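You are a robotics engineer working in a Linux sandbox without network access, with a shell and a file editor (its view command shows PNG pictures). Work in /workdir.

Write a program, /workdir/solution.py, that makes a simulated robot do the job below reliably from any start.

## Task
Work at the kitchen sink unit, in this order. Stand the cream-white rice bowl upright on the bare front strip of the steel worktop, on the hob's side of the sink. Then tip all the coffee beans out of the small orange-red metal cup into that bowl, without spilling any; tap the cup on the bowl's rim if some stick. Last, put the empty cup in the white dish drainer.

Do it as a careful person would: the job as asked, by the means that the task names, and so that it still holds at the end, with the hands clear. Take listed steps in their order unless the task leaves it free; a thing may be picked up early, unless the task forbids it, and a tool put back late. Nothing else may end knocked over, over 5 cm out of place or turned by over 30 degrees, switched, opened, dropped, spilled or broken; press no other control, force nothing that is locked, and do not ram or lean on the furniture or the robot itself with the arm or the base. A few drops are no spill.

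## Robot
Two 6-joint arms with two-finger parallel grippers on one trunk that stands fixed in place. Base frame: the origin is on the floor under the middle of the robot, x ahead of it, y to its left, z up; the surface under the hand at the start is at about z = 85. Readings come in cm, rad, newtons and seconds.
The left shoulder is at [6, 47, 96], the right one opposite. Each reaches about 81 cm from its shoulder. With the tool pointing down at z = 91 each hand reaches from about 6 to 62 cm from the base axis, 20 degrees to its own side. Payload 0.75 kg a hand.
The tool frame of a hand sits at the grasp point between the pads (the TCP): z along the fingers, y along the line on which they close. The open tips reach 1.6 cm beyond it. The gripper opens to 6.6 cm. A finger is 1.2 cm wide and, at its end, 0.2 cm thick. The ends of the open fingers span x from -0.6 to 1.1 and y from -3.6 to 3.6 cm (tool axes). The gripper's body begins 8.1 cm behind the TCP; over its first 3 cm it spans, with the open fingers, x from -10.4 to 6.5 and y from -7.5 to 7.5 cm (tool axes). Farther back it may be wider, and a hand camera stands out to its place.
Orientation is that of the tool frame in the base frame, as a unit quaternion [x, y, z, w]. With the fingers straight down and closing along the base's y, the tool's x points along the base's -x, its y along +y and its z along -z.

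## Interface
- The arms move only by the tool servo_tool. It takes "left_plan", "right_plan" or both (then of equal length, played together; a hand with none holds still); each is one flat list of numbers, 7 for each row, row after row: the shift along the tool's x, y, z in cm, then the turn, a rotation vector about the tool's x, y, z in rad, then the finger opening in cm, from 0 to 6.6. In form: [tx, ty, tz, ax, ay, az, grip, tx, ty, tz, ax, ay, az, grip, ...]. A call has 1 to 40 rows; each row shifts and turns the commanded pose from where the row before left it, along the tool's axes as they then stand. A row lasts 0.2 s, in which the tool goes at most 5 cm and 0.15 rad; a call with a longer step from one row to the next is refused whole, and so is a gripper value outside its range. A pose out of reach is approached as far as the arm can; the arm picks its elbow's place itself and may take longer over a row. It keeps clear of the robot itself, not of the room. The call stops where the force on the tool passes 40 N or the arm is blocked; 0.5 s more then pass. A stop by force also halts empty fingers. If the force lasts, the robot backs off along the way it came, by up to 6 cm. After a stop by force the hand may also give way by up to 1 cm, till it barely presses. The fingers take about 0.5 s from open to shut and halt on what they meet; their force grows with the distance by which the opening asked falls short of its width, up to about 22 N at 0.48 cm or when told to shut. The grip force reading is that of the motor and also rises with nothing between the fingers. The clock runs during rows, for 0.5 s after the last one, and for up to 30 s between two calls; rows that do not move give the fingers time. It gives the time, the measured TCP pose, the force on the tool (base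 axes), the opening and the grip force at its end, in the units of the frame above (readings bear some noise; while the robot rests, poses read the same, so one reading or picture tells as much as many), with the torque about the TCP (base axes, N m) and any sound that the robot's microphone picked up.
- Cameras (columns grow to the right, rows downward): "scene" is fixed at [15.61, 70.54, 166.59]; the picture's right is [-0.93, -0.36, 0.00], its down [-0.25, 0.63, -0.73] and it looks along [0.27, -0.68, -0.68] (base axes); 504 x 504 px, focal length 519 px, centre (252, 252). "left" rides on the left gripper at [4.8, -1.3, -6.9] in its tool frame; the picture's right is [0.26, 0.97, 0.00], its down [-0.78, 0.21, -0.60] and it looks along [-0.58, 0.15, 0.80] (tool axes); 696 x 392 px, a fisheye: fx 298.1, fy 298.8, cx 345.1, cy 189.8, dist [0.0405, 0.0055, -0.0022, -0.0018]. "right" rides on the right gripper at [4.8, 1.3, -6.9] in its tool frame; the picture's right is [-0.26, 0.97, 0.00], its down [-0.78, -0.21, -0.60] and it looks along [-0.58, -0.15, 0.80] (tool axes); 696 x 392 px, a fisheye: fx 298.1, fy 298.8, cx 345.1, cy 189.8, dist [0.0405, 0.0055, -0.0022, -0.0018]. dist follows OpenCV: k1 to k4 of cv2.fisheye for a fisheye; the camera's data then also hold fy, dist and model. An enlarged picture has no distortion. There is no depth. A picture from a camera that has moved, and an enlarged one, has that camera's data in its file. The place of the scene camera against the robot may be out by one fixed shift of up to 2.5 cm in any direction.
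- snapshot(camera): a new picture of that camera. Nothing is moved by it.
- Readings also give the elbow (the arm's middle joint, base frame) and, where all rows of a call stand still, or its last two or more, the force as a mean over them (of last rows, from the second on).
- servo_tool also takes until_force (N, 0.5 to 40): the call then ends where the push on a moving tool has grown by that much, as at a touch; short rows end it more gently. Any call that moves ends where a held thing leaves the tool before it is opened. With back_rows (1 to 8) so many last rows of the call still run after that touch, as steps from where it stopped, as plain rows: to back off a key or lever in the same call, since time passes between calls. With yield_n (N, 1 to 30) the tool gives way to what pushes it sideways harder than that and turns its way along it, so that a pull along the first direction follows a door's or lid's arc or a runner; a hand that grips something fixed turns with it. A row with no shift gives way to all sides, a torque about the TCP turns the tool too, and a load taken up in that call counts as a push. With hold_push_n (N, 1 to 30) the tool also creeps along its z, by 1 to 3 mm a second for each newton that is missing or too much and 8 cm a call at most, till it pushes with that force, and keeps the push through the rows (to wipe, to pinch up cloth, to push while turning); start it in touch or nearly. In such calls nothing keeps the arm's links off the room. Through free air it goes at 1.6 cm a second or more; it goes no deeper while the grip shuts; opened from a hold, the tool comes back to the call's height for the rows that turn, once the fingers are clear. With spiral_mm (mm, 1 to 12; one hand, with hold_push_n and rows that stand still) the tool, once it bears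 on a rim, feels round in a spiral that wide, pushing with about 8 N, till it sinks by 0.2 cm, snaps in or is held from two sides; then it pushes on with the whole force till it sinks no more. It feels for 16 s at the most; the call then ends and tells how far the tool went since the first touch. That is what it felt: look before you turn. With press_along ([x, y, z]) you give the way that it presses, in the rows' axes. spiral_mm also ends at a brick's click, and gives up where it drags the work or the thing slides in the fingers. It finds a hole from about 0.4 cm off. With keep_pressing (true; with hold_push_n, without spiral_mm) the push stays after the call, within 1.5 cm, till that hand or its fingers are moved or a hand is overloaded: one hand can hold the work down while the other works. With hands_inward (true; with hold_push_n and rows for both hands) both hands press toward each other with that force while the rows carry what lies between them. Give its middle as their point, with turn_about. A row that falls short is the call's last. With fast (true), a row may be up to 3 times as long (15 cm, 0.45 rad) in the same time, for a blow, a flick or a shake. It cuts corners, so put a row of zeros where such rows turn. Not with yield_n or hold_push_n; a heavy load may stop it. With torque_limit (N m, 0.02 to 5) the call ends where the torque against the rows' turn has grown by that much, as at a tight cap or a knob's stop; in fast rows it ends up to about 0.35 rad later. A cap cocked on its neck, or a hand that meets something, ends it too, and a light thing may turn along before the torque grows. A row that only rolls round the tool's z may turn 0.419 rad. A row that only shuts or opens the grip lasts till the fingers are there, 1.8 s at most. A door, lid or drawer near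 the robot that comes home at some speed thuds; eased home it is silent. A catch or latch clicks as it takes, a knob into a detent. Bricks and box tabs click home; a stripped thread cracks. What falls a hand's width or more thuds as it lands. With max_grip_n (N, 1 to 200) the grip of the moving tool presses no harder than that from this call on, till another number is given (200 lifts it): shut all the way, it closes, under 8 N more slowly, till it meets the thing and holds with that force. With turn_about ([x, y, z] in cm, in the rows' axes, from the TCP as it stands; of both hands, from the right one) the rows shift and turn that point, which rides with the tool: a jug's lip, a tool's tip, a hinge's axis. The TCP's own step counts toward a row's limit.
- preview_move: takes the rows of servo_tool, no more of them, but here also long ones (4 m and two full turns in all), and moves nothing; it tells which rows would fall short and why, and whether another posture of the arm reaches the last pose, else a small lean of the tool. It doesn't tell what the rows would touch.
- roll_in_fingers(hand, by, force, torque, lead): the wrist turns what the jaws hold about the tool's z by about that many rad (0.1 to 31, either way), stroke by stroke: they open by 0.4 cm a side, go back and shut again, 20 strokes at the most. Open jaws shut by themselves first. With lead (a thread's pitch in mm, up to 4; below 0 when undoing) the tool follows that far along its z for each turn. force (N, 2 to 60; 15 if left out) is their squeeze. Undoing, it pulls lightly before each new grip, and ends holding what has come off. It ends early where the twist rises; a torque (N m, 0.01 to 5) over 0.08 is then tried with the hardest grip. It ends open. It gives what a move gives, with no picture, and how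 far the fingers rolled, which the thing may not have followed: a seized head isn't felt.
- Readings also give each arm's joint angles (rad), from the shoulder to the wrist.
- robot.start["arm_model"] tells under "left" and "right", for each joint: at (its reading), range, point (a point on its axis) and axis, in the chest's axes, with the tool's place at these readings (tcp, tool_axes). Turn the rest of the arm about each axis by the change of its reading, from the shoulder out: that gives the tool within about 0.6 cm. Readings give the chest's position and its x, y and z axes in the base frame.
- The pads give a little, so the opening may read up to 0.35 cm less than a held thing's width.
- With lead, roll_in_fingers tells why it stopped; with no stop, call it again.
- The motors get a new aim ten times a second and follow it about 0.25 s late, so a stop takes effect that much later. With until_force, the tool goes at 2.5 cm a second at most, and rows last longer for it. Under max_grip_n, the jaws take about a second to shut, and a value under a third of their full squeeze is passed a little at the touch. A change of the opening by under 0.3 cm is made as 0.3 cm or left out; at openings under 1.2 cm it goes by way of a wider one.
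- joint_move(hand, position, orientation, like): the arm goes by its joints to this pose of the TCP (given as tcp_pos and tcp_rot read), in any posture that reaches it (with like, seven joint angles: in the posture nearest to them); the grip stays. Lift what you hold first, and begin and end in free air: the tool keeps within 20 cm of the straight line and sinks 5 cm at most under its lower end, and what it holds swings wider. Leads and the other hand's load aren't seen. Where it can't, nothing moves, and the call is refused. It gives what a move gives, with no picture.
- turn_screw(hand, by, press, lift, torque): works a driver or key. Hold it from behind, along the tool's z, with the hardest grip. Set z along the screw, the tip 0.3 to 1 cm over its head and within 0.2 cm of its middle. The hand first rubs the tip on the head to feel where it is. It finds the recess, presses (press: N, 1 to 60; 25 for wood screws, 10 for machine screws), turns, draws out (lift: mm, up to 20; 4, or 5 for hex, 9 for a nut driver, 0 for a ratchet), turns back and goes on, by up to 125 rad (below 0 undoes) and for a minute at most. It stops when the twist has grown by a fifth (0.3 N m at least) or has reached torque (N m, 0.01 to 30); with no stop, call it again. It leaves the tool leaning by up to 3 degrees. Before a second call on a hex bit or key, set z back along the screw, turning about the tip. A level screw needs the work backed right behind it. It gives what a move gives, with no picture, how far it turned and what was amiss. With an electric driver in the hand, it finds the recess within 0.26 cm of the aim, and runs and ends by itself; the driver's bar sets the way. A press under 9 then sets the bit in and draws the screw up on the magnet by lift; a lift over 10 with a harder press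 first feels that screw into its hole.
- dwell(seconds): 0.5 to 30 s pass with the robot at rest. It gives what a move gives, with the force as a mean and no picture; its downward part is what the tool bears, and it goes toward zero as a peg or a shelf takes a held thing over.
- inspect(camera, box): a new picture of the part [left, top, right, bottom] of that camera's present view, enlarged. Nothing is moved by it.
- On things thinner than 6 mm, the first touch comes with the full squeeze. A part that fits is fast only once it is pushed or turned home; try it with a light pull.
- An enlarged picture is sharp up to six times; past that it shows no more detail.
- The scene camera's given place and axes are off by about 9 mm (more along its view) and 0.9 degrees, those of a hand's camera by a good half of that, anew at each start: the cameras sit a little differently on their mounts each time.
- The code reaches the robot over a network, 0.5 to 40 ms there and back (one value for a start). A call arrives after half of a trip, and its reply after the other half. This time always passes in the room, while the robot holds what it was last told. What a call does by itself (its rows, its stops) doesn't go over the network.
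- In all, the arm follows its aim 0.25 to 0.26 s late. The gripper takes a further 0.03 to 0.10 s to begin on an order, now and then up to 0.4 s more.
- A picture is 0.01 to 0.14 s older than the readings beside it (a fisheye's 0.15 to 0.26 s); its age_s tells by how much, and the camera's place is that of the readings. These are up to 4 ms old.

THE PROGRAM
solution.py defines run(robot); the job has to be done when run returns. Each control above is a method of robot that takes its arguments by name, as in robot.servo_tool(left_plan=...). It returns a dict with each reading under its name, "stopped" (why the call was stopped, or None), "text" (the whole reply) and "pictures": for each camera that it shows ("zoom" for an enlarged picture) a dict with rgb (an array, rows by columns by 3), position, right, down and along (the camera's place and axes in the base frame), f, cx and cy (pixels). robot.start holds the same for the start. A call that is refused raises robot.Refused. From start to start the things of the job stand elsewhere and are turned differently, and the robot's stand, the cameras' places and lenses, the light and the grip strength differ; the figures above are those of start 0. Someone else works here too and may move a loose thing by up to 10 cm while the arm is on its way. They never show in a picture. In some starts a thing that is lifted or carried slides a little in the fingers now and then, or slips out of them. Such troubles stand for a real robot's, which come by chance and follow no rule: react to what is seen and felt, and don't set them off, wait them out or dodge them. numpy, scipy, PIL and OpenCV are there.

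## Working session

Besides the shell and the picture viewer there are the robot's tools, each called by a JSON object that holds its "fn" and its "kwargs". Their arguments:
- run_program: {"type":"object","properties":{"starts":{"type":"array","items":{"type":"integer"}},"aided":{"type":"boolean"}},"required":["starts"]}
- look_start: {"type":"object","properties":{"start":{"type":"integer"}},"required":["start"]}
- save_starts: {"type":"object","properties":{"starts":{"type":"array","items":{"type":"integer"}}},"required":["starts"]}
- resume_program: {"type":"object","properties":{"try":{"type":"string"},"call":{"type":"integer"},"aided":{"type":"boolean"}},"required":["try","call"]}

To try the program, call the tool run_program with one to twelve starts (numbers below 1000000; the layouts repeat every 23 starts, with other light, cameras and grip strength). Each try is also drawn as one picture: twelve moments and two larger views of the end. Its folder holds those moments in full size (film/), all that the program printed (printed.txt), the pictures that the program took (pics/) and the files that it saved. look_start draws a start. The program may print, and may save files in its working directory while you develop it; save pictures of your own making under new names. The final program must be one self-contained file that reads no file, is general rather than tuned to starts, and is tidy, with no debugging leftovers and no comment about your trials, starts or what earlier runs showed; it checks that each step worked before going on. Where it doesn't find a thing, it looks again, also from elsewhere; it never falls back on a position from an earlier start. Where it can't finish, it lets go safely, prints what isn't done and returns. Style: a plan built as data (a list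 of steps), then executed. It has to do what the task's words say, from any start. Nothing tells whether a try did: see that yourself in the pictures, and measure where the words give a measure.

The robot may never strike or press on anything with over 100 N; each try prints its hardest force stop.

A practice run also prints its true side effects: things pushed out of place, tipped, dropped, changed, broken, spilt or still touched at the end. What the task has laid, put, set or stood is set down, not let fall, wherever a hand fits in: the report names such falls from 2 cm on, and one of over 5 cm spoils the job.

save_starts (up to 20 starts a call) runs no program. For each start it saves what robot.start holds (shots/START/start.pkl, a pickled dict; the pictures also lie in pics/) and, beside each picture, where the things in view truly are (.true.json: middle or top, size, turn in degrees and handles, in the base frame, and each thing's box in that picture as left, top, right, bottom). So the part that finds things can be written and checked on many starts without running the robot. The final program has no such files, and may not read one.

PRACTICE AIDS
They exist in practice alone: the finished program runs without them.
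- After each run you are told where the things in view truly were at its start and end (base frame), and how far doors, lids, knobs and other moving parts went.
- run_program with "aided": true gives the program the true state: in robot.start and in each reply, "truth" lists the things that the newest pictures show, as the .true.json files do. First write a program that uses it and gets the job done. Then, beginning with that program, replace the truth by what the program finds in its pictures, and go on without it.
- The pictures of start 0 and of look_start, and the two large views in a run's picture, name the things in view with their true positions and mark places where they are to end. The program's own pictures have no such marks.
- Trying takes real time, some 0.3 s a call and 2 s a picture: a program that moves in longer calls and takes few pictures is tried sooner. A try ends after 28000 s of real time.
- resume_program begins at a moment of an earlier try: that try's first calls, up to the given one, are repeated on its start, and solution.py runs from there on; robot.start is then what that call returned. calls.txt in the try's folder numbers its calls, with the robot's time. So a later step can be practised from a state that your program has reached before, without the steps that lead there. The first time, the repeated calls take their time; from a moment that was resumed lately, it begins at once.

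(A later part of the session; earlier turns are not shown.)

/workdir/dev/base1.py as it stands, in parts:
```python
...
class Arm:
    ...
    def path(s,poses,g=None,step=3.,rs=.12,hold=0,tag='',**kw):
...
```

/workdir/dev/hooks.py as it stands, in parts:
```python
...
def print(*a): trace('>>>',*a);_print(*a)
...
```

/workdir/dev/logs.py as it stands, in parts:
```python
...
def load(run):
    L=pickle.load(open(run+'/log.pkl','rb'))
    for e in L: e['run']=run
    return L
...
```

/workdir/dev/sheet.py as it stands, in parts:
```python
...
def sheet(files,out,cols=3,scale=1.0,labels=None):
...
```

{"fn": "run_program", "kwargs": {"starts": [100,101,102,103,104,105,106,107,108,109,110,111]}}

```text
start 100: the program ran to its end; ended at 323 s after 237 calls; force stops 0; side effects: none; picture: runs/023_start100/film.png
truly, at the start (base frame, cm): rice bowl middle [56.0, 2.9, 89.0], turned 0.0 degrees; steel worktop top [37.0, -28.0, 85.0], turned 0.0 degrees; coffee bean cup middle [32.6, -16.5, 87.7], turned -137.0 degrees; dish drainer middle [59.7, 2.7, 90.1], turned 8.0 degrees; induction hob lower button middle [46.7, -33.2, 86.6], slid to -0.0 (shut 0.0, open 0.2); drip tub middle [59.7, 2.7, 89.6], turned 8.0 degrees; induction hob higher button middle [46.7, -37.2, 86.6], slid to -0.0 (shut 0.0, open 0.2)
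truly, at the end (base frame, cm): rice bowl middle [37.4, -36.3, 88.0], turned 4.0 degrees; steel worktop top [37.0, -28.0, 85.0], turned 0.0 degrees; coffee bean cup middle [59.0, 5.3, 88.6], turned -90.0 degrees; dish drainer middle [59.6, 2.5, 90.1], turned 8.0 degrees; kitchen light switch middle [26.3, -78.3, 122.3], turned to 5.0 degrees (shut -5.0, open 5.0); induction hob power button middle [46.7, -42.2, 86.6], slid to -0.0 (shut 0.0, open 0.2); induction hob higher button middle [46.7, -37.2, 86.6], slid to -0.0 (shut 0.0, open 0.2); induction hob lower button middle [46.7, -33.2, 86.6], slid to -0.0 (shut 0.0, open 0.2)
truly, parts that move: induction hob lower button slides from 0 (shut) to 2 (open) mm: -0 at the start, -0 to -0 on the way, -0 at the end; induction hob higher button slides from 0 (shut) to 2 (open) mm: -0 at the start, -0 to -0 on the way, -0 at the end; kitchen tap spout turns from -35 (shut) to 35 (open) degrees: 0 at the start, 0 to 0 on the way, 0 at the end; induction hob power button slides from 0 (shut) to 2 (open) mm: -0 at the start, -0 to -0 on the way, -0 at the end; kitchen tap lever turns from 0 (shut) to 25 (open) degrees: -0 at the start, -0 to -0 on the way, -0 at the end; kitchen light switch turns from -5 (shut) to 5 (open) degrees: 5 at the start, 5 to 5 on the way, 5 at the end
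The job is done.

start 101: the program ran to its end; ended at 259 s after 192 calls; force stops 0; side effects: none; picture: runs/023_start101/film.png
truly, at the start (base frame, cm): rice bowl middle [56.0, -2.1, 89.0], turned 0.0 degrees; steel worktop top [37.0, -33.0, 85.0], turned 0.0 degrees; coffee bean cup middle [31.6, -4.0, 87.8], turned 94.0 degrees; dish drainer middle [59.7, -2.3, 90.1], turned 8.0 degrees; induction hob lower button middle [46.7, -38.2, 86.6], slid to -0.0 (shut 0.0, open 0.2); induction hob higher button middle [46.7, -42.2, 86.6], slid to -0.0 (shut 0.0, open 0.2); kitchen tap spout middle [63.8, 29.3, 97.7], turned to 0.0 degrees (shut -35.0, open 35.0); induction hob power button middle [46.7, -47.2, 86.6], slid to -0.0 (shut 0.0, open 0.2); drip tub middle [59.7, -2.3, 89.6], turned 8.0 degrees
truly, at the end (base frame, cm): rice bowl middle [37.2, -33.0, 88.0], turned -23.0 degrees; steel worktop top [37.0, -33.0, 85.0], turned 0.0 degrees; coffee bean cup middle [63.9, -1.6, 88.6], turned 94.0 degrees; dish drainer middle [59.7, -2.3, 90.1], turned 8.0 degrees; induction hob higher button middle [46.7, -42.2, 86.6], slid to -0.0 (shut 0.0, open 0.2); induction hob power button middle [46.7, -47.2, 86.6], slid to -0.0 (shut 0.0, open 0.2); induction hob lower button middle [46.7, -38.2, 86.6], slid to -0.0 (shut 0.0, open 0.2)
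truly, parts that move: induction hob lower button slides from 0 (shut) to 2 (open) mm: -0 at the start, -0 to -0 on the way, -0 at the end; induction hob higher button slides from 0 (shut) to 2 (open) mm: -0 at the start, -0 to -0 on the way, -0 at the end; kitchen tap spout turns from -35 (shut) to 35 (open) degrees: 0 at the start, 0 to 0 on the way, 0 at the end; induction hob power button slides from 0 (shut) to 2 (open) mm: -0 at the start, -0 to -0 on the way, -0 at the end; kitchen tap lever turns from 0 (shut) to 25 (open) degrees: -0 at the start, -0 to -0 on the way, -0 at the end; kitchen tap heat collar turns from -40 (shut) to 40 (open) degrees: -0 at the start, -0 to -0 on the way, -0 at the end; window crescent latch turns from 0 (shut) to 170 (open) degrees: -0 at the start, -0 to -0 on the way, -0 at the end
The job is done.

start 102: the program ran to its end; ended at 268 s after 194 calls; force stops 0; side effects: none; picture: runs/023_start102/film.png
truly, at the start (base frame, cm): rice bowl middle [51.0, 2.9, 89.0], turned 0.0 degrees; steel worktop top [32.0, -28.0, 85.0], turned 0.0 degrees; coffee bean cup middle [29.3, 6.6, 87.5], turned -16.0 degrees; dish drainer middle [54.7, 2.7, 90.1], turned 8.0 degrees; induction hob lower button middle [41.7, -33.2, 86.6], slid to -0.0 (shut 0.0, open 0.2); drip tub middle [54.7, 2.7, 89.6], turned 8.0 degrees; induction hob higher button middle [41.7, -37.2, 86.6], slid to -0.0 (shut 0.0, open 0.2); kitchen tap spout middle [58.8, 34.3, 97.7], turned to 0.0 degrees (shut -35.0, open 35.0)
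truly, at the end (base frame, cm): rice bowl middle [32.2, -28.5, 88.0], turned -44.0 degrees; steel worktop top [32.0, -28.0, 85.0], turned 0.0 degrees; coffee bean cup middle [57.4, 4.8, 88.6], turned -9.0 degrees; dish drainer middle [54.7, 2.7, 90.1], turned 8.0 degrees; induction hob power button middle [41.7, -42.2, 86.6], slid to -0.0 (shut 0.0, open 0.2); induction hob higher button middle [41.7, -37.2, 86.6], slid to -0.0 (shut 0.0, open 0.2); kitchen light switch middle [21.3, -78.3, 122.3], turned to 5.0 degrees (shut -5.0, open 5.0); induction hob lower button middle [41.7, -33.2, 86.6], slid to -0.0 (shut 0.0, open 0.2); kitchen tap spout middle [58.8, 34.3, 97.7], turned to 0.0 degrees (shut -35.0, open 35.0)
truly, parts that move: induction hob lower button slides from 0 (shut) to 2 (open) mm: -0 at the start, -0 to -0 on the way, -0 at the end; induction hob higher button slides from 0 (shut) to 2 (open) mm: -0 at the start, -0 to -0 on the way, -0 at the end; kitchen tap spout turns from -35 (shut) to 35 (open) degrees: 0 at the start, 0 to 0 on the way, 0 at the end; induction hob power button slides from 0 (shut) to 2 (open) mm: -0 at the start, -0 to -0 on the way, -0 at the end; window crescent latch turns from 0 (shut) to 170 (open) degrees: -0 at the start, -0 to -0 on the way, -0 at the end; kitchen tap lever turns from 0 (shut) to 25 (open) degrees: -0 at the start, -0 to -0 on the way, -0 at the end; kitchen tap heat collar turns from -40 (shut) to 40 (open) degrees: -0 at the start, -0 to -0 on the way, -0 at the end; kitchen light switch turns from -5 (shut) to 5 (open) degrees: 5 at the start, 5 to 5 on the way, 5 at the end
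The job is done.

start 103: the program ran to its end; ended at 259 s after 192 calls; force stops 0; side effects: none; picture: runs/023_start103/film.png
truly, at the start (base frame, cm): rice bowl middle [56.0, 2.9, 89.0], turned 0.0 degrees; steel worktop top [37.0, -28.0, 85.0], turned 0.0 degrees; coffee bean cup middle [31.7, -5.5, 87.8], turned 82.0 degrees; dish drainer middle [59.7, 2.7, 90.1], turned 8.0 degrees; induction hob lower button middle [46.7, -33.2, 86.6], slid to -0.0 (shut 0.0, open 0.2); induction hob higher button middle [46.7, -37.2, 86.6], slid to -0.0 (shut 0.0, open 0.2); induction hob power button middle [46.7, -42.2, 86.6], slid to -0.0 (shut 0.0, open 0.2); drip tub middle [59.7, 2.7, 89.6], turned 8.0 degrees
truly, at the end (base frame, cm): rice bowl middle [37.6, -27.8, 88.0], turned -37.0 degrees; steel worktop top [37.0, -28.0, 85.0], turned 0.0 degrees; coffee bean cup middle [58.9, 5.8, 88.7], turned 112.0 degrees; dish drainer middle [59.7, 2.7, 90.1], turned 8.0 degrees; kitchen light switch middle [26.3, -78.3, 122.3], turned to 5.0 degrees (shut -5.0, open 5.0); induction hob power button middle [46.7, -42.2, 86.6], slid to -0.0 (shut 0.0, open 0.2); induction hob higher button middle [46.7, -37.2, 86.6], slid to -0.0 (shut 0.0, open 0.2); induction hob lower button middle [46.7, -33.2, 86.6], slid to -0.0 (shut 0.0, open 0.2); kitchen tap spout middle [63.8, 34.3, 97.7], turned to 0.0 degrees (shut -35.0, open 35.0)
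truly, parts that move: induction hob lower button slides from 0 (shut) to 2 (open) mm: -0 at the start, -0 to -0 on the way, -0 at the end; induction hob higher button slides from 0 (shut) to 2 (open) mm: -0 at the start, -0 to -0 on the way, -0 at the end; induction hob power button slides from 0 (shut) to 2 (open) mm: -0 at the start, -0 to -0 on the way, -0 at the end; kitchen tap spout turns from -35 (shut) to 35 (open) degrees: 0 at the start, 0 to 0 on the way, 0 at the end; kitchen tap lever turns from 0 (shut) to 25 (open) degrees: -0 at the start, -0 to -0 on the way, -0 at the end; kitchen light switch turns from -5 (shut) to 5 (open) degrees: 5 at the start, 5 to 5 on the way, 5 at the end
The job is done.

start 104: the program ran to its end; ended at 257 s after 196 calls; force stops 0; side effects: none; picture: runs/023_start104/film.png
truly, at the start (base frame, cm): rice bowl middle [51.0, 2.9, 89.0], turned 0.0 degrees; steel worktop top [32.0, -28.0, 85.0], turned 0.0 degrees; coffee bean cup middle [28.1, -7.5, 87.5], turned 140.0 degrees; dish drainer middle [54.7, 2.7, 90.1], turned 8.0 degrees; kitchen tap spout middle [58.8, 34.3, 97.7], turned to 0.0 degrees (shut -35.0, open 35.0); induction hob lower button middle [41.7, -33.2, 86.6], slid to -0.0 (shut 0.0, open 0.2); induction hob higher button middle [41.7, -37.2, 86.6], slid to -0.0 (shut 0.0, open 0.2); kitchen tap lever middle [70.7, 36.0, 103.6], turned to -0.0 degrees (shut 0.0, open 25.0); induction hob power button middle [41.7, -42.2, 86.6], slid to -0.0 (shut 0.0, open 0.2); drip tub middle [54.7, 2.7, 89.6], turned 8.0 degrees
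truly, at the end (base frame, cm): rice bowl middle [32.3, -27.4, 88.0], turned -22.0 degrees; steel worktop top [32.0, -28.0, 85.0], turned 0.0 degrees; coffee bean cup middle [58.8, 5.0, 88.6], turned 136.0 degrees; dish drainer middle [54.7, 2.7, 90.1], turned 8.0 degrees; induction hob power button middle [41.7, -42.2, 86.6], slid to -0.0 (shut 0.0, open 0.2); induction hob higher button middle [41.7, -37.2, 86.6], slid to -0.0 (shut 0.0, open 0.2); kitchen light switch middle [21.3, -78.3, 122.3], turned to 5.0 degrees (shut -5.0, open 5.0); induction hob lower button middle [41.7, -33.2, 86.6], slid to -0.0 (shut 0.0, open 0.2); kitchen tap spout middle [58.8, 34.3, 97.7], turned to 0.0 degrees (shut -35.0, open 35.0)
truly, parts that move: kitchen tap spout turns from -35 (shut) to 35 (open) degrees: 0 at the start, 0 to 0 on the way, 0 at the end; induction hob lower button slides from 0 (shut) to 2 (open) mm: -0 at the start, -0 to -0 on the way, -0 at the end; induction hob higher button slides from 0 (shut) to 2 (open) mm: -0 at the start, -0 to -0 on the way, -0 at the end; kitchen tap lever turns from 0 (shut) to 25 (open) degrees: -0 at the start, -0 to -0 on the way, -0 at the end; induction hob power button slides from 0 (shut) to 2 (open) mm: -0 at the start, -0 to -0 on the way, -0 at the end; window crescent latch turns from 0 (shut) to 170 (open) degrees: -0 at the start, -0 to -0 on the way, -0 at the end; kitchen tap heat collar turns from -40 (shut) to 40 (open) degrees: -0 at the start, -0 to -0 on the way, -0 at the end; kitchen light switch turns from -5 (shut) to 5 (open) degrees: 5 at the start, 5 to 5 on the way, 5 at the end
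The job is done.

start 105: the program ran to its end; ended at 412 s after 273 calls; force stops 0; side effects: none; picture: runs/023_start105/film.png
truly, at the start (base frame, cm): rice bowl middle [51.0, 17.9, 89.0], turned 0.0 degrees; steel worktop top [32.0, -13.0, 85.0], turned 0.0 degrees; coffee bean cup middle [27.2, 19.8, 87.7], turned 137.0 degrees; dish drainer middle [54.7, 17.7, 90.1], turned 8.0 degrees; induction hob power button middle [41.7, -27.2, 86.6], slid to -0.0 (shut 0.0, open 0.2); induction hob higher button middle [41.7, -22.2, 86.6], slid to -0.0 (shut 0.0, open 0.2); drip tub middle [54.7, 17.7, 89.6], turned 8.0 degrees; induction hob lower button middle [41.7, -18.2, 86.6], slid to -0.0 (shut 0.0, open 0.2)
truly, at the end (base frame, cm): rice bowl middle [33.3, -2.2, 88.0], turned -34.0 degrees; steel worktop top [32.0, -13.0, 85.0], turned 0.0 degrees; coffee bean cup middle [61.1, 16.8, 88.5], turned 107.0 degrees; dish drainer middle [54.7, 17.7, 90.1], turned 8.0 degrees; kitchen light switch middle [21.3, -63.3, 122.3], turned to 5.0 degrees (shut -5.0, open 5.0); induction hob power button middle [41.7, -27.2, 86.6], slid to -0.0 (shut 0.0, open 0.2); kitchen tap spout middle [58.8, 49.3, 97.7], turned to 0.0 degrees (shut -35.0, open 35.0); induction hob higher button middle [41.7, -22.2, 86.6], slid to -0.0 (shut 0.0, open 0.2); induction hob lower button middle [41.7, -18.2, 86.6], slid to -0.0 (shut 0.0, open 0.2)
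truly, parts that move: induction hob power button slides from 0 (shut) to 2 (open) mm: -0 at the start, -0 to -0 on the way, -0 at the end; induction hob higher button slides from 0 (shut) to 2 (open) mm: -0 at the start, -0 to -0 on the way, -0 at the end; induction hob lower button slides from 0 (shut) to 2 (open) mm: -0 at the start, -0 to -0 on the way, -0 at the end; kitchen tap spout turns from -35 (shut) to 35 (open) degrees: 0 at the start, 0 to 0 on the way, 0 at the end; window crescent latch turns from 0 (shut) to 170 (open) degrees: -0 at the start, -0 to -0 on the way, -0 at the end; kitchen tap lever turns from 0 (shut) to 25 (open) degrees: -0 at the start, -0 to -0 on the way, -0 at the end; kitchen tap heat collar turns from -40 (shut) to 40 (open) degrees: -0 at the start, -0 to -0 on the way, -0 at the end; kitchen light switch turns from -5 (shut) to 5 (open) degrees: 5 at the start, 5 to 5 on the way, 5 at the end
Trouble, trying to take the bowl: the right arm has no way to move the bowl.
Trouble, trying to take the bowl: the bowl has slid down the fingers.
The job is done.

start 106: the program ran to its end; ended at 256 s after 193 calls; force stops 0; side effects: none; picture: runs/023_start106/film.png
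truly, at the start (base frame, cm): rice bowl middle [51.0, -2.1, 89.0], turned 0.0 degrees; steel worktop top [32.0, -33.0, 85.0], turned 0.0 degrees; coffee bean cup middle [27.8, -5.9, 87.7], turned -127.0 degrees; dish drainer middle [54.7, -2.3, 90.1], turned 8.0 degrees; induction hob lower button middle [41.7, -38.2, 86.6], slid to -0.0 (shut 0.0, open 0.2); kitchen tap spout middle [58.8, 29.3, 97.7], turned to 0.0 degrees (shut -35.0, open 35.0); induction hob higher button middle [41.7, -42.2, 86.6], slid to -0.0 (shut 0.0, open 0.2); induction hob power button middle [41.7, -47.2, 86.6], slid to -0.0 (shut 0.0, open 0.2)
truly, at the end (base frame, cm): rice bowl middle [32.4, -33.4, 88.0], turned -42.0 degrees; steel worktop top [32.0, -33.0, 85.0], turned 0.0 degrees; coffee bean cup middle [60.6, 0.1, 88.6], turned -126.0 degrees; dish drainer middle [54.7, -2.3, 90.1], turned 8.0 degrees; induction hob higher button middle [41.7, -42.2, 86.6], slid to -0.0 (shut 0.0, open 0.2); induction hob power button middle [41.7, -47.2, 86.6], slid to -0.0 (shut 0.0, open 0.2); induction hob lower button middle [41.7, -38.2, 86.6], slid to -0.0 (shut 0.0, open 0.2); kitchen light switch middle [21.3, -83.3, 122.3], turned to 5.0 degrees (shut -5.0, open 5.0); kitchen tap spout middle [58.8, 29.3, 97.7], turned to 0.0 degrees (shut -35.0, open 35.0)
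truly, parts that move: induction hob lower button slides from 0 (shut) to 2 (open) mm: -0 at the start, -0 to -0 on the way, -0 at the end; kitchen tap spout turns from -35 (shut) to 35 (open) degrees: 0 at the start, 0 to 0 on the way, 0 at the end; induction hob higher button slides from 0 (shut) to 2 (open) mm: -0 at the start, -0 to -0 on the way, -0 at the end; induction hob power button slides from 0 (shut) to 2 (open) mm: -0 at the start, -0 to -0 on the way, -0 at the end; kitchen tap lever turns from 0 (shut) to 25 (open) degrees: -0 at the start, -0 to -0 on the way, -0 at the end; kitchen tap heat collar turns from -40 (shut) to 40 (open) degrees: -0 at the start, -0 to -0 on the way, -0 at the end; window crescent latch turns from 0 (shut) to 170 (open) degrees: -0 at the start, -0 to -0 on the way, -0 at the end; kitchen light switch turns from -5 (shut) to 5 (open) degrees: 5 at the start, 5 to 5 on the way, 5 at the end
The job is done.

start 107: the program ran to its end; ended at 259 s after 190 calls; force stops 0; side effects: none; picture: runs/023_start107/film.png
truly, at the start (base frame, cm): rice bowl middle [51.0, -2.1, 89.0], turned 0.0 degrees; steel worktop top [32.0, -33.0, 85.0], turned 0.0 degrees; coffee bean cup middle [26.9, -13.9, 87.8], turned -76.0 degrees; dish drainer middle [54.7, -2.3, 90.1], turned 8.0 degrees; induction hob lower button middle [41.7, -38.2, 86.6], slid to -0.0 (shut 0.0, open 0.2); kitchen tap spout middle [58.8, 29.3, 97.7], turned to 0.0 degrees (shut -35.0, open 35.0); induction hob higher button middle [41.7, -42.2, 86.6], slid to -0.0 (shut 0.0, open 0.2); induction hob power button middle [41.7, -47.2, 86.6], slid to -0.0 (shut 0.0, open 0.2); drip tub middle [54.7, -2.3, 89.6], turned 8.0 degrees
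truly, at the end (base frame, cm): rice bowl middle [32.5, -33.3, 88.0], turned -60.0 degrees; steel worktop top [32.0, -33.0, 85.0], turned 0.0 degrees; coffee bean cup middle [60.5, -1.1, 88.6], turned -96.0 degrees; dish drainer middle [54.7, -2.3, 90.1], turned 8.0 degrees; induction hob higher button middle [41.7, -42.2, 86.6], slid to -0.0 (shut 0.0, open 0.2); induction hob power button middle [41.7, -47.2, 86.6], slid to -0.0 (shut 0.0, open 0.2); induction hob lower button middle [41.7, -38.2, 86.6], slid to -0.0 (shut 0.0, open 0.2); kitchen light switch middle [21.3, -83.3, 122.3], turned to 5.0 degrees (shut -5.0, open 5.0); kitchen tap spout middle [58.8, 29.3, 97.7], turned to 0.0 degrees (shut -35.0, open 35.0)
truly, parts that move: induction hob lower button slides from 0 (shut) to 2 (open) mm: -0 at the start, -0 to -0 on the way, -0 at the end; kitchen tap spout turns from -35 (shut) to 35 (open) degrees: 0 at the start, 0 to 0 on the way, 0 at the end; induction hob higher button slides from 0 (shut) to 2 (open) mm: -0 at the start, -0 to -0 on the way, -0 at the end; induction hob power button slides from 0 (shut) to 2 (open) mm: -0 at the start, -0 to -0 on the way, -0 at the end; kitchen tap lever turns from 0 (shut) to 25 (open) degrees: -0 at the start, -0 to -0 on the way, -0 at the end; kitchen tap heat collar turns from -40 (shut) to 40 (open) degrees: -0 at the start, -0 to -0 on the way, -0 at the end; window crescent latch turns from 0 (shut) to 170 (open) degrees: -0 at the start, -0 to -0 on the way, -0 at the end; kitchen light switch turns from -5 (shut) to 5 (open) degrees: 5 at the start, 5 to 5 on the way, 5 at the end
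The job is done.

start 108: the program ran to its end; ended at 258 s after 192 calls; force stops 0; side effects: none; picture: runs/023_start108/film.png
truly, at the start (base frame, cm): rice bowl middle [51.0, -2.1, 89.0], turned 0.0 degrees; steel worktop top [32.0, -33.0, 85.0], turned 0.0 degrees; coffee bean cup middle [28.1, -14.6, 87.5], turned -8.0 degrees; dish drainer middle [54.7, -2.3, 90.1], turned 8.0 degrees; induction hob lower button middle [41.7, -38.2, 86.6], slid to -0.0 (shut 0.0, open 0.2); kitchen tap spout middle [58.8, 29.3, 97.7], turned to 0.0 degrees (shut -35.0, open 35.0); induction hob higher button middle [41.7, -42.2, 86.6], slid to -0.0 (shut 0.0, open 0.2); drip tub middle [54.7, -2.3, 89.6], turned 8.0 degrees; induction hob power button middle [41.7, -47.2, 86.6], slid to -0.0 (shut 0.0, open 0.2)
truly, at the end (base frame, cm): rice bowl middle [32.2, -36.0, 88.0], turned -50.0 degrees; steel worktop top [32.0, -33.0, 85.0], turned 0.0 degrees; coffee bean cup middle [58.1, -3.2, 88.6], turned -38.0 degrees; dish drainer middle [54.7, -2.3, 90.1], turned 8.0 degrees; induction hob higher button middle [41.7, -42.2, 86.6], slid to -0.0 (shut 0.0, open 0.2); induction hob power button middle [41.7, -47.2, 86.6], slid to -0.0 (shut 0.0, open 0.2); induction hob lower button middle [41.7, -38.2, 86.6], slid to -0.0 (shut 0.0, open 0.2); kitchen light switch middle [21.3, -83.3, 122.3], turned to 5.0 degrees (shut -5.0, open 5.0); kitchen tap spout middle [58.8, 29.3, 97.7], turned to 0.0 degrees (shut -35.0, open 35.0)
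truly, parts that move: induction hob lower button slides from 0 (shut) to 2 (open) mm: -0 at the start, -0 to -0 on the way, -0 at the end; kitchen tap spout turns from -35 (shut) to 35 (open) degrees: 0 at the start, 0 to 0 on the way, 0 at the end; induction hob higher button slides from 0 (shut) to 2 (open) mm: -0 at the start, -0 to -0 on the way, -0 at the end; induction hob power button slides from 0 (shut) to 2 (open) mm: -0 at the start, -0 to -0 on the way, -0 at the end; kitchen tap lever turns from 0 (shut) to 25 (open) degrees: -0 at the start, -0 to -0 on the way, -0 at the end; window crescent latch turns from 0 (shut) to 170 (open) degrees: -0 at the start, -0 to -0 on the way, -0 at the end; kitchen tap heat collar turns from -40 (shut) to 40 (open) degrees: -0 at the start, -0 to -0 on the way, -0 at the end; kitchen light switch turns from -5 (shut) to 5 (open) degrees: 5 at the start, 5 to 5 on the way, 5 at the end
The job is done.

start 109: the program ran to its end; ended at 323 s after 239 calls; force stops 0; side effects: none; picture: runs/023_start109/film.png
truly, at the start (base frame, cm): rice bowl middle [51.0, 2.9, 89.0], turned 0.0 degrees; steel worktop top [32.0, -28.0, 85.0], turned 0.0 degrees; coffee bean cup middle [28.7, 1.8, 87.5], turned 71.0 degrees; dish drainer middle [54.7, 2.7, 90.1], turned 8.0 degrees; induction hob lower button middle [41.7, -33.2, 86.6], slid to -0.0 (shut 0.0, open 0.2); induction hob higher button middle [41.7, -37.2, 86.6], slid to -0.0 (shut 0.0, open 0.2); induction hob power button middle [41.7, -42.2, 86.6], slid to -0.0 (shut 0.0, open 0.2); drip tub middle [54.7, 2.7, 89.6], turned 8.0 degrees; kitchen tap spout middle [58.8, 34.3, 97.7], turned to 0.0 degrees (shut -35.0, open 35.0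)
truly, at the end (base frame, cm): rice bowl middle [32.6, -27.9, 88.0], turned -24.0 degrees; steel worktop top [32.0, -28.0, 85.0], turned 0.0 degrees; coffee bean cup middle [56.6, 3.2, 88.6], turned 55.0 degrees; dish drainer middle [54.7, 2.7, 90.1], turned 8.0 degrees; induction hob power button middle [41.7, -42.2, 86.6], slid to -0.0 (shut 0.0, open 0.2); induction hob higher button middle [41.7, -37.2, 86.6], slid to -0.0 (shut 0.0, open 0.2); kitchen light switch middle [21.3, -78.3, 122.3], turned to 5.0 degrees (shut -5.0, open 5.0); induction hob lower button middle [41.7, -33.2, 86.6], slid to -0.0 (shut 0.0, open 0.2); kitchen tap spout middle [58.8, 34.3, 97.7], turned to 0.0 degrees (shut -35.0, open 35.0)
truly, parts that move: induction hob lower button slides from 0 (shut) to 2 (open) mm: -0 at the start, -0 to -0 on the way, -0 at the end; induction hob higher button slides from 0 (shut) to 2 (open) mm: -0 at the start, -0 to -0 on the way, -0 at the end; induction hob power button slides from 0 (shut) to 2 (open) mm: -0 at the start, -0 to -0 on the way, -0 at the end; kitchen tap spout turns from -35 (shut) to 35 (open) degrees: 0 at the start, 0 to 0 on the way, 0 at the end; kitchen tap lever turns from 0 (shut) to 25 (open) degrees: -0 at the start, -0 to -0 on the way, -0 at the end; window crescent latch turns from 0 (shut) to 170 (open) degrees: -0 at the start, -0 to -0 on the way, -0 at the end; kitchen light switch turns from -5 (shut) to 5 (open) degrees: 5 at the start, 5 to 5 on the way, 5 at the end
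Trouble, trying to get the last bean out of the cup: the cup has shifted too far in the fingers.
The job is done.

start 110: the program ran to its end; ended at 256 s after 193 calls; force stops 0; side effects: none; picture: runs/023_start110/film.png
truly, at the start (base frame, cm): rice bowl middle [51.0, -7.1, 89.0], turned 0.0 degrees; steel worktop top [32.0, -38.0, 85.0], turned 0.0 degrees; coffee bean cup middle [27.2, -4.7, 87.7], turned 86.0 degrees; dish drainer middle [54.7, -7.3, 90.1], turned 8.0 degrees; induction hob lower button middle [41.7, -43.2, 86.6], slid to -0.0 (shut 0.0, open 0.2); induction hob higher button middle [41.7, -47.2, 86.6], slid to -0.0 (shut 0.0, open 0.2); induction hob power button middle [41.7, -52.2, 86.6], slid to -0.0 (shut 0.0, open 0.2); kitchen tap spout middle [58.8, 24.3, 97.7], turned to 0.0 degrees (shut -35.0, open 35.0); drip tub middle [54.7, -7.3, 89.6], turned 8.0 degrees
truly, at the end (base frame, cm): rice bowl middle [32.8, -37.9, 88.0], turned -17.0 degrees; steel worktop top [32.0, -38.0, 85.0], turned 0.0 degrees; coffee bean cup middle [59.3, -8.8, 88.5], turned 51.0 degrees; dish drainer middle [54.7, -7.3, 90.1], turned 8.0 degrees; induction hob lower button middle [41.7, -43.2, 86.6], slid to -0.0 (shut 0.0, open 0.2); induction hob higher button middle [41.7, -47.2, 86.6], slid to -0.0 (shut 0.0, open 0.2); induction hob power button middle [41.7, -52.2, 86.6], slid to -0.0 (shut 0.0, open 0.2); kitchen tap spout middle [58.8, 24.3, 97.7], turned to 0.0 degrees (shut -35.0, open 35.0); kitchen light switch middle [21.3, -88.3, 122.3], turned to 5.0 degrees (shut -5.0, open 5.0)
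truly, parts that move: induction hob lower button slides from 0 (shut) to 2 (open) mm: -0 at the start, -0 to -0 on the way, -0 at the end; induction hob higher button slides from 0 (shut) to 2 (open) mm: -0 at the start, -0 to -0 on the way, -0 at the end; induction hob power button slides from 0 (shut) to 2 (open) mm: -0 at the start, -0 to -0 on the way, -0 at the end; kitchen tap spout turns from -35 (shut) to 35 (open) degrees: 0 at the start, 0 to 0 on the way, 0 at the end; kitchen tap lever turns from 0 (shut) to 25 (open) degrees: -0 at the start, -0 to -0 on the way, -0 at the end; kitchen tap heat collar turns from -40 (shut) to 40 (open) degrees: -0 at the start, -0 to -0 on the way, -0 at the end; window crescent latch turns from 0 (shut) to 170 (open) degrees: -0 at the start, -0 to -0 on the way, -0 at the end; kitchen light switch turns from -5 (shut) to 5 (open) degrees: 5 at the start, 5 to 5 on the way, 5 at the end
The job is done.

start 111: the program ran to its end; ended at 269 s after 201 calls; force stops 0; side effects: none; picture: runs/023_start111/film.png
truly, at the start (base frame, cm): rice bowl middle [51.0, -2.1, 89.0], turned 0.0 degrees; steel worktop top [32.0, -33.0, 85.0], turned 0.0 degrees; coffee bean cup middle [26.8, -18.7, 87.8], turned 86.0 degrees; dish drainer middle [54.7, -2.3, 90.1], turned 8.0 degrees; induction hob lower button middle [41.7, -38.2, 86.6], slid to -0.0 (shut 0.0, open 0.2); kitchen tap spout middle [58.8, 29.3, 97.7], turned to 0.0 degrees (shut -35.0, open 35.0); induction hob higher button middle [41.7, -42.2, 86.6], slid to -0.0 (shut 0.0, open 0.2); induction hob power button middle [41.7, -47.2, 86.6], slid to -0.0 (shut 0.0, open 0.2); drip tub middle [54.7, -2.3, 89.6], turned 8.0 degrees
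truly, at the end (base frame, cm): rice bowl middle [32.2, -38.3, 88.0], turned -78.0 degrees; steel worktop top [32.0, -33.0, 85.0], turned 0.0 degrees; coffee bean cup middle [60.5, 0.2, 88.6], turned 157.0 degrees; dish drainer middle [54.7, -2.3, 90.1], turned 8.0 degrees; induction hob power button middle [41.7, -47.2, 86.6], slid to -0.0 (shut 0.0, open 0.2); induction hob higher button middle [41.7, -42.2, 86.6], slid to -0.0 (shut 0.0, open 0.2); induction hob lower button middle [41.7, -38.2, 86.6], slid to -0.0 (shut 0.0, open 0.2); kitchen light switch middle [21.3, -83.3, 122.3], turned to 5.0 degrees (shut -5.0, open 5.0); kitchen tap spout middle [58.8, 29.3, 97.7], turned to 0.0 degrees (shut -35.0, open 35.0)
truly, parts that move: induction hob lower button slides from 0 (shut) to 2 (open) mm: -0 at the start, -0 to -0 on the way, -0 at the end; kitchen tap spout turns from -35 (shut) to 35 (open) degrees: 0 at the start, 0 to 0 on the way, 0 at the end; induction hob higher button slides from 0 (shut) to 2 (open) mm: -0 at the start, -0 to -0 on the way, -0 at the end; induction hob power button slides from 0 (shut) to 2 (open) mm: -0 at the start, -0 to -0 on the way, -0 at the end; kitchen tap lever turns from 0 (shut) to 25 (open) degrees: -0 at the start, -0 to -0 on the way, -0 at the end; window crescent latch turns from 0 (shut) to 170 (open) degrees: -0 at the start, -0 to -0 on the way, -0 at the end; kitchen tap heat collar turns from -40 (shut) to 40 (open) degrees: -0 at the start, -0 to -0 on the way, -0 at the end; kitchen light switch turns from -5 (shut) to 5 (open) degrees: 5 at the start, 5 to 5 on the way, 5 at the end
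The job is done.
```

```bash
cd /workdir && ls runs/023_start100 runs/023_start100/film; ls runs/023_start100/pics | tail -24; tail -30 runs/023_start100/calls.txt | cut -c1-120; cat dev/sheet.py
```

```text
runs/023_start100:
calls.txt
film
film.png
pics
printed.txt
solution.py

runs/023_start100/film:
00_0s.png
01_16s.png
02_42s.png
03_70s.png
04_87s.png
05_110s.png
06_139s.png
07_173s.png
08_205s.png
09_226s.png
10_281s.png
11_323s.png
209_right.json
209_right.png
212_right.json
212_right.png
216_right.json
216_right.png
219_right.json
219_right.png
222_right.json
222_right.png
226_right.json
226_right.png
228_right.json
228_right.png
230_scene.json
230_scene.png
233_right.json
233_right.png
263_right.json
263_right.png
266_right.json
266_right.png
268_right.json
268_right.png
208 289.1 s servo_tool
209 290.2 s servo_tool
210 291.4 s servo_tool
211 292.5 s servo_tool
212 293.6 s servo_tool
213 294.5 s servo_tool
214 295.4 s servo_tool
215 296.3 s servo_tool
216 297.3 s servo_tool
217 298.2 s servo_tool
218 299.1 s servo_tool
219 300.0 s servo_tool
220 300.9 s servo_tool
221 301.8 s servo_tool
222 302.7 s servo_tool
223 303.7 s servo_tool
224 304.6 s servo_tool
225 306.9 s servo_tool
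226 310.2 s servo_tool
227 311.6 s servo_tool
228 312.5 s servo_tool
229 313.8 s servo_tool
230 314.7 s servo_tool
231 314.7 s snapshot
232 317.9 s servo_tool
233 318.8 s servo_tool
234 318.8 s snapshot
235 320.0 s servo_tool
236 320.0 s snapshot
237 322.6 s servo_tool
import sys,glob
from PIL import Image, ImageDraw
def sheet(files,out,cols=3,scale=1.0,labels=None):
    ims=[Image.open(f).convert('RGB') if isinstance(f,str) else Image.fromarray(f) for f in files]
    w=int(max(i.width for i in ims)*scale);h=int(max(i.height for i in ims)*scale)
    S=Image.new('RGB',(w*cols,h*((len(ims)+cols-1)//cols)))
    for k,(i,f) in enumerate(zip(ims,files)):
        i=i.resize((int(i.width*scale),int(i.height*scale)),Image.LANCZOS)
        ImageDraw.Draw(i).text((4,4),labels[k] if labels else (f.split('/')[-1] if isinstance(f,str) else str(k)),fill=(255,255,0))
        S.paste(i,(w*(k%cols),h*(k//cols)))
    S.save(out)
if __name__=='__main__':
    sheet(sys.argv[4:],sys.argv[1],int(sys.argv[2]),float(sys.argv[3]))
```

View /workdir/runs/023_start105/film.png

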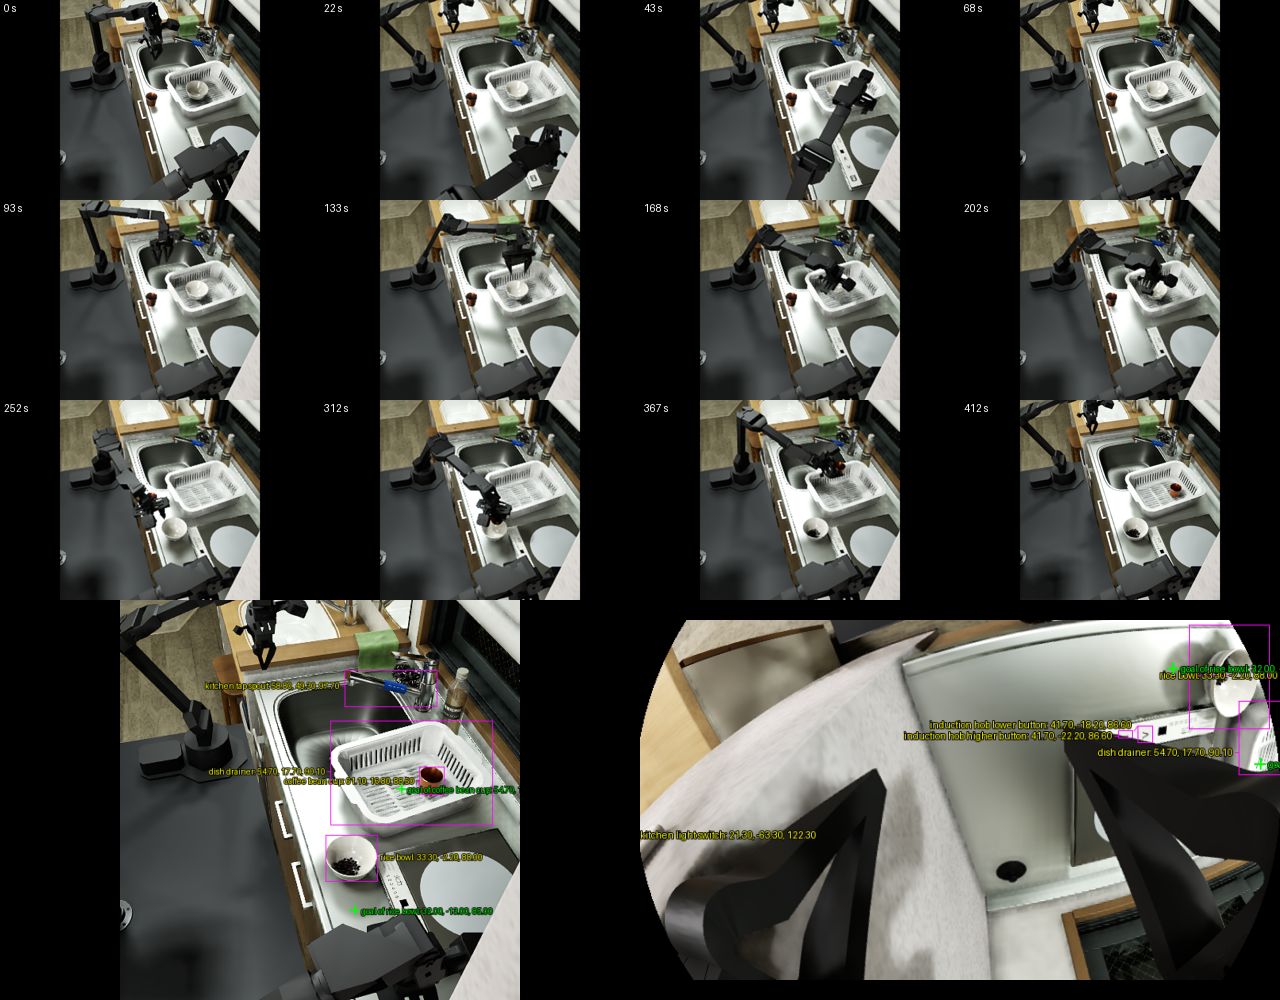

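```bash
cd /workdir && python3 - <<'E'
import json,glob
for f in sorted(glob.glob('shots/13/pics/*scene*.true.json')+glob.glob('shots/0/pics/*scene*.true.json')):
    d=json.load(open(f));d=d if isinstance(d,list) else d.get('things',d)
    for t in d:
        if any(k in str(t.get('name')) for k in('worktop','bowl','cup','drainer','goal')): print(f,t)
E
cat > dev/ends.py <<'E'
"""ends.py out.png runs...: for each try the zoom into the cup, the cup in the drainer, the bowl from above"""
import sys,glob,json,cv2,numpy as np
sys.path.insert(0,'/workdir/dev');from sheet import sheet
from PIL import Image
ims=[];lab=[]
def crop(f,box,size=250):
    return np.array(Image.open(f).convert('RGB').crop(box).resize((size,size),Image.LANCZOS))
for r in sys.argv[2:]:
    P=sorted(glob.glob(r+'/pics/*.png'));Z=[p for p in P if 'zoom' in p];H=[p for p in P if 'zoom' not in p and 'scene' not in p]
    n=r.split('start')[-1]
    ims.append((255*(crop(Z[-1],(130,130,566,566))/255)**0.6).astype(np.uint8));lab.append(n+' zooms %d'%len(Z))
    ims.append((255*(crop(H[-3],(288,35,408,155))/255)**0.7).astype(np.uint8));lab.append(n+' cup')
    ims.append(crop(H[-1],(208,0,488,280)));lab.append(n+' bowl')
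sheet(ims,sys.argv[1],6,1.0,lab)
E
python3 dev/ends.py /tmp/e.png runs/023_start*
```

```text
shots/0/pics/000_scene.true.json {'name': 'rice bowl', 'centre': [56.0, 2.9, 89.0], 'size': [11.6, 11.6, 5.9], 'yaw': 0.0, 'tilt': 1, 'foot_top_z': [85.9, 92.1], 'box': [156, 245, 213, 289]}
shots/0/pics/000_scene.true.json {'name': 'steel worktop', 'top': [37.0, -28.0, 85.0], 'size': [11.6, 72.0], 'yaw': 0.0}
shots/0/pics/000_scene.true.json {'name': 'coffee bean cup', 'centre': [33.0, -12.7, 87.5], 'size': [6.0, 5.7, 5.0], 'yaw': -54.0, 'tilt': 0, 'foot_top_z': [85.0, 90.0], 'box': [298, 241, 326, 274]}
shots/0/pics/000_scene.true.json {'name': 'dish drainer', 'centre': [59.7, 2.7, 90.1], 'size': [37.4, 25.0, 8.9], 'yaw': 8.0, 'tilt': 1, 'foot_top_z': [85.4, 94.9], 'box': [65, 201, 262, 302]}
shots/13/pics/000_scene.true.json {'name': 'rice bowl', 'centre': [51.0, 17.9, 89.0], 'size': [11.6, 11.6, 5.9], 'yaw': 0.0, 'tilt': 1, 'foot_top_z': [85.9, 92.1], 'box': [299, 172, 341, 207]}
shots/13/pics/000_scene.true.json {'name': 'steel worktop', 'top': [32.0, -13.0, 85.0], 'size': [11.6, 72.0], 'yaw': 0.0}
shots/13/pics/000_scene.true.json {'name': 'coffee bean cup', 'centre': [27.2, 19.8, 87.7], 'size': [6.0, 5.7, 5.0], 'yaw': 137.0, 'tilt': 5, 'foot_top_z': [84.8, 90.6], 'box': [226, 198, 249, 225]}
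shots/13/pics/000_scene.true.json {'name': 'dish drainer', 'centre': [54.7, 17.7, 90.1], 'size': [37.4, 25.0, 8.9], 'yaw': 8.0, 'tilt': 1, 'foot_top_z': [85.4, 94.9], 'box': [260, 136, 411, 225]}
```

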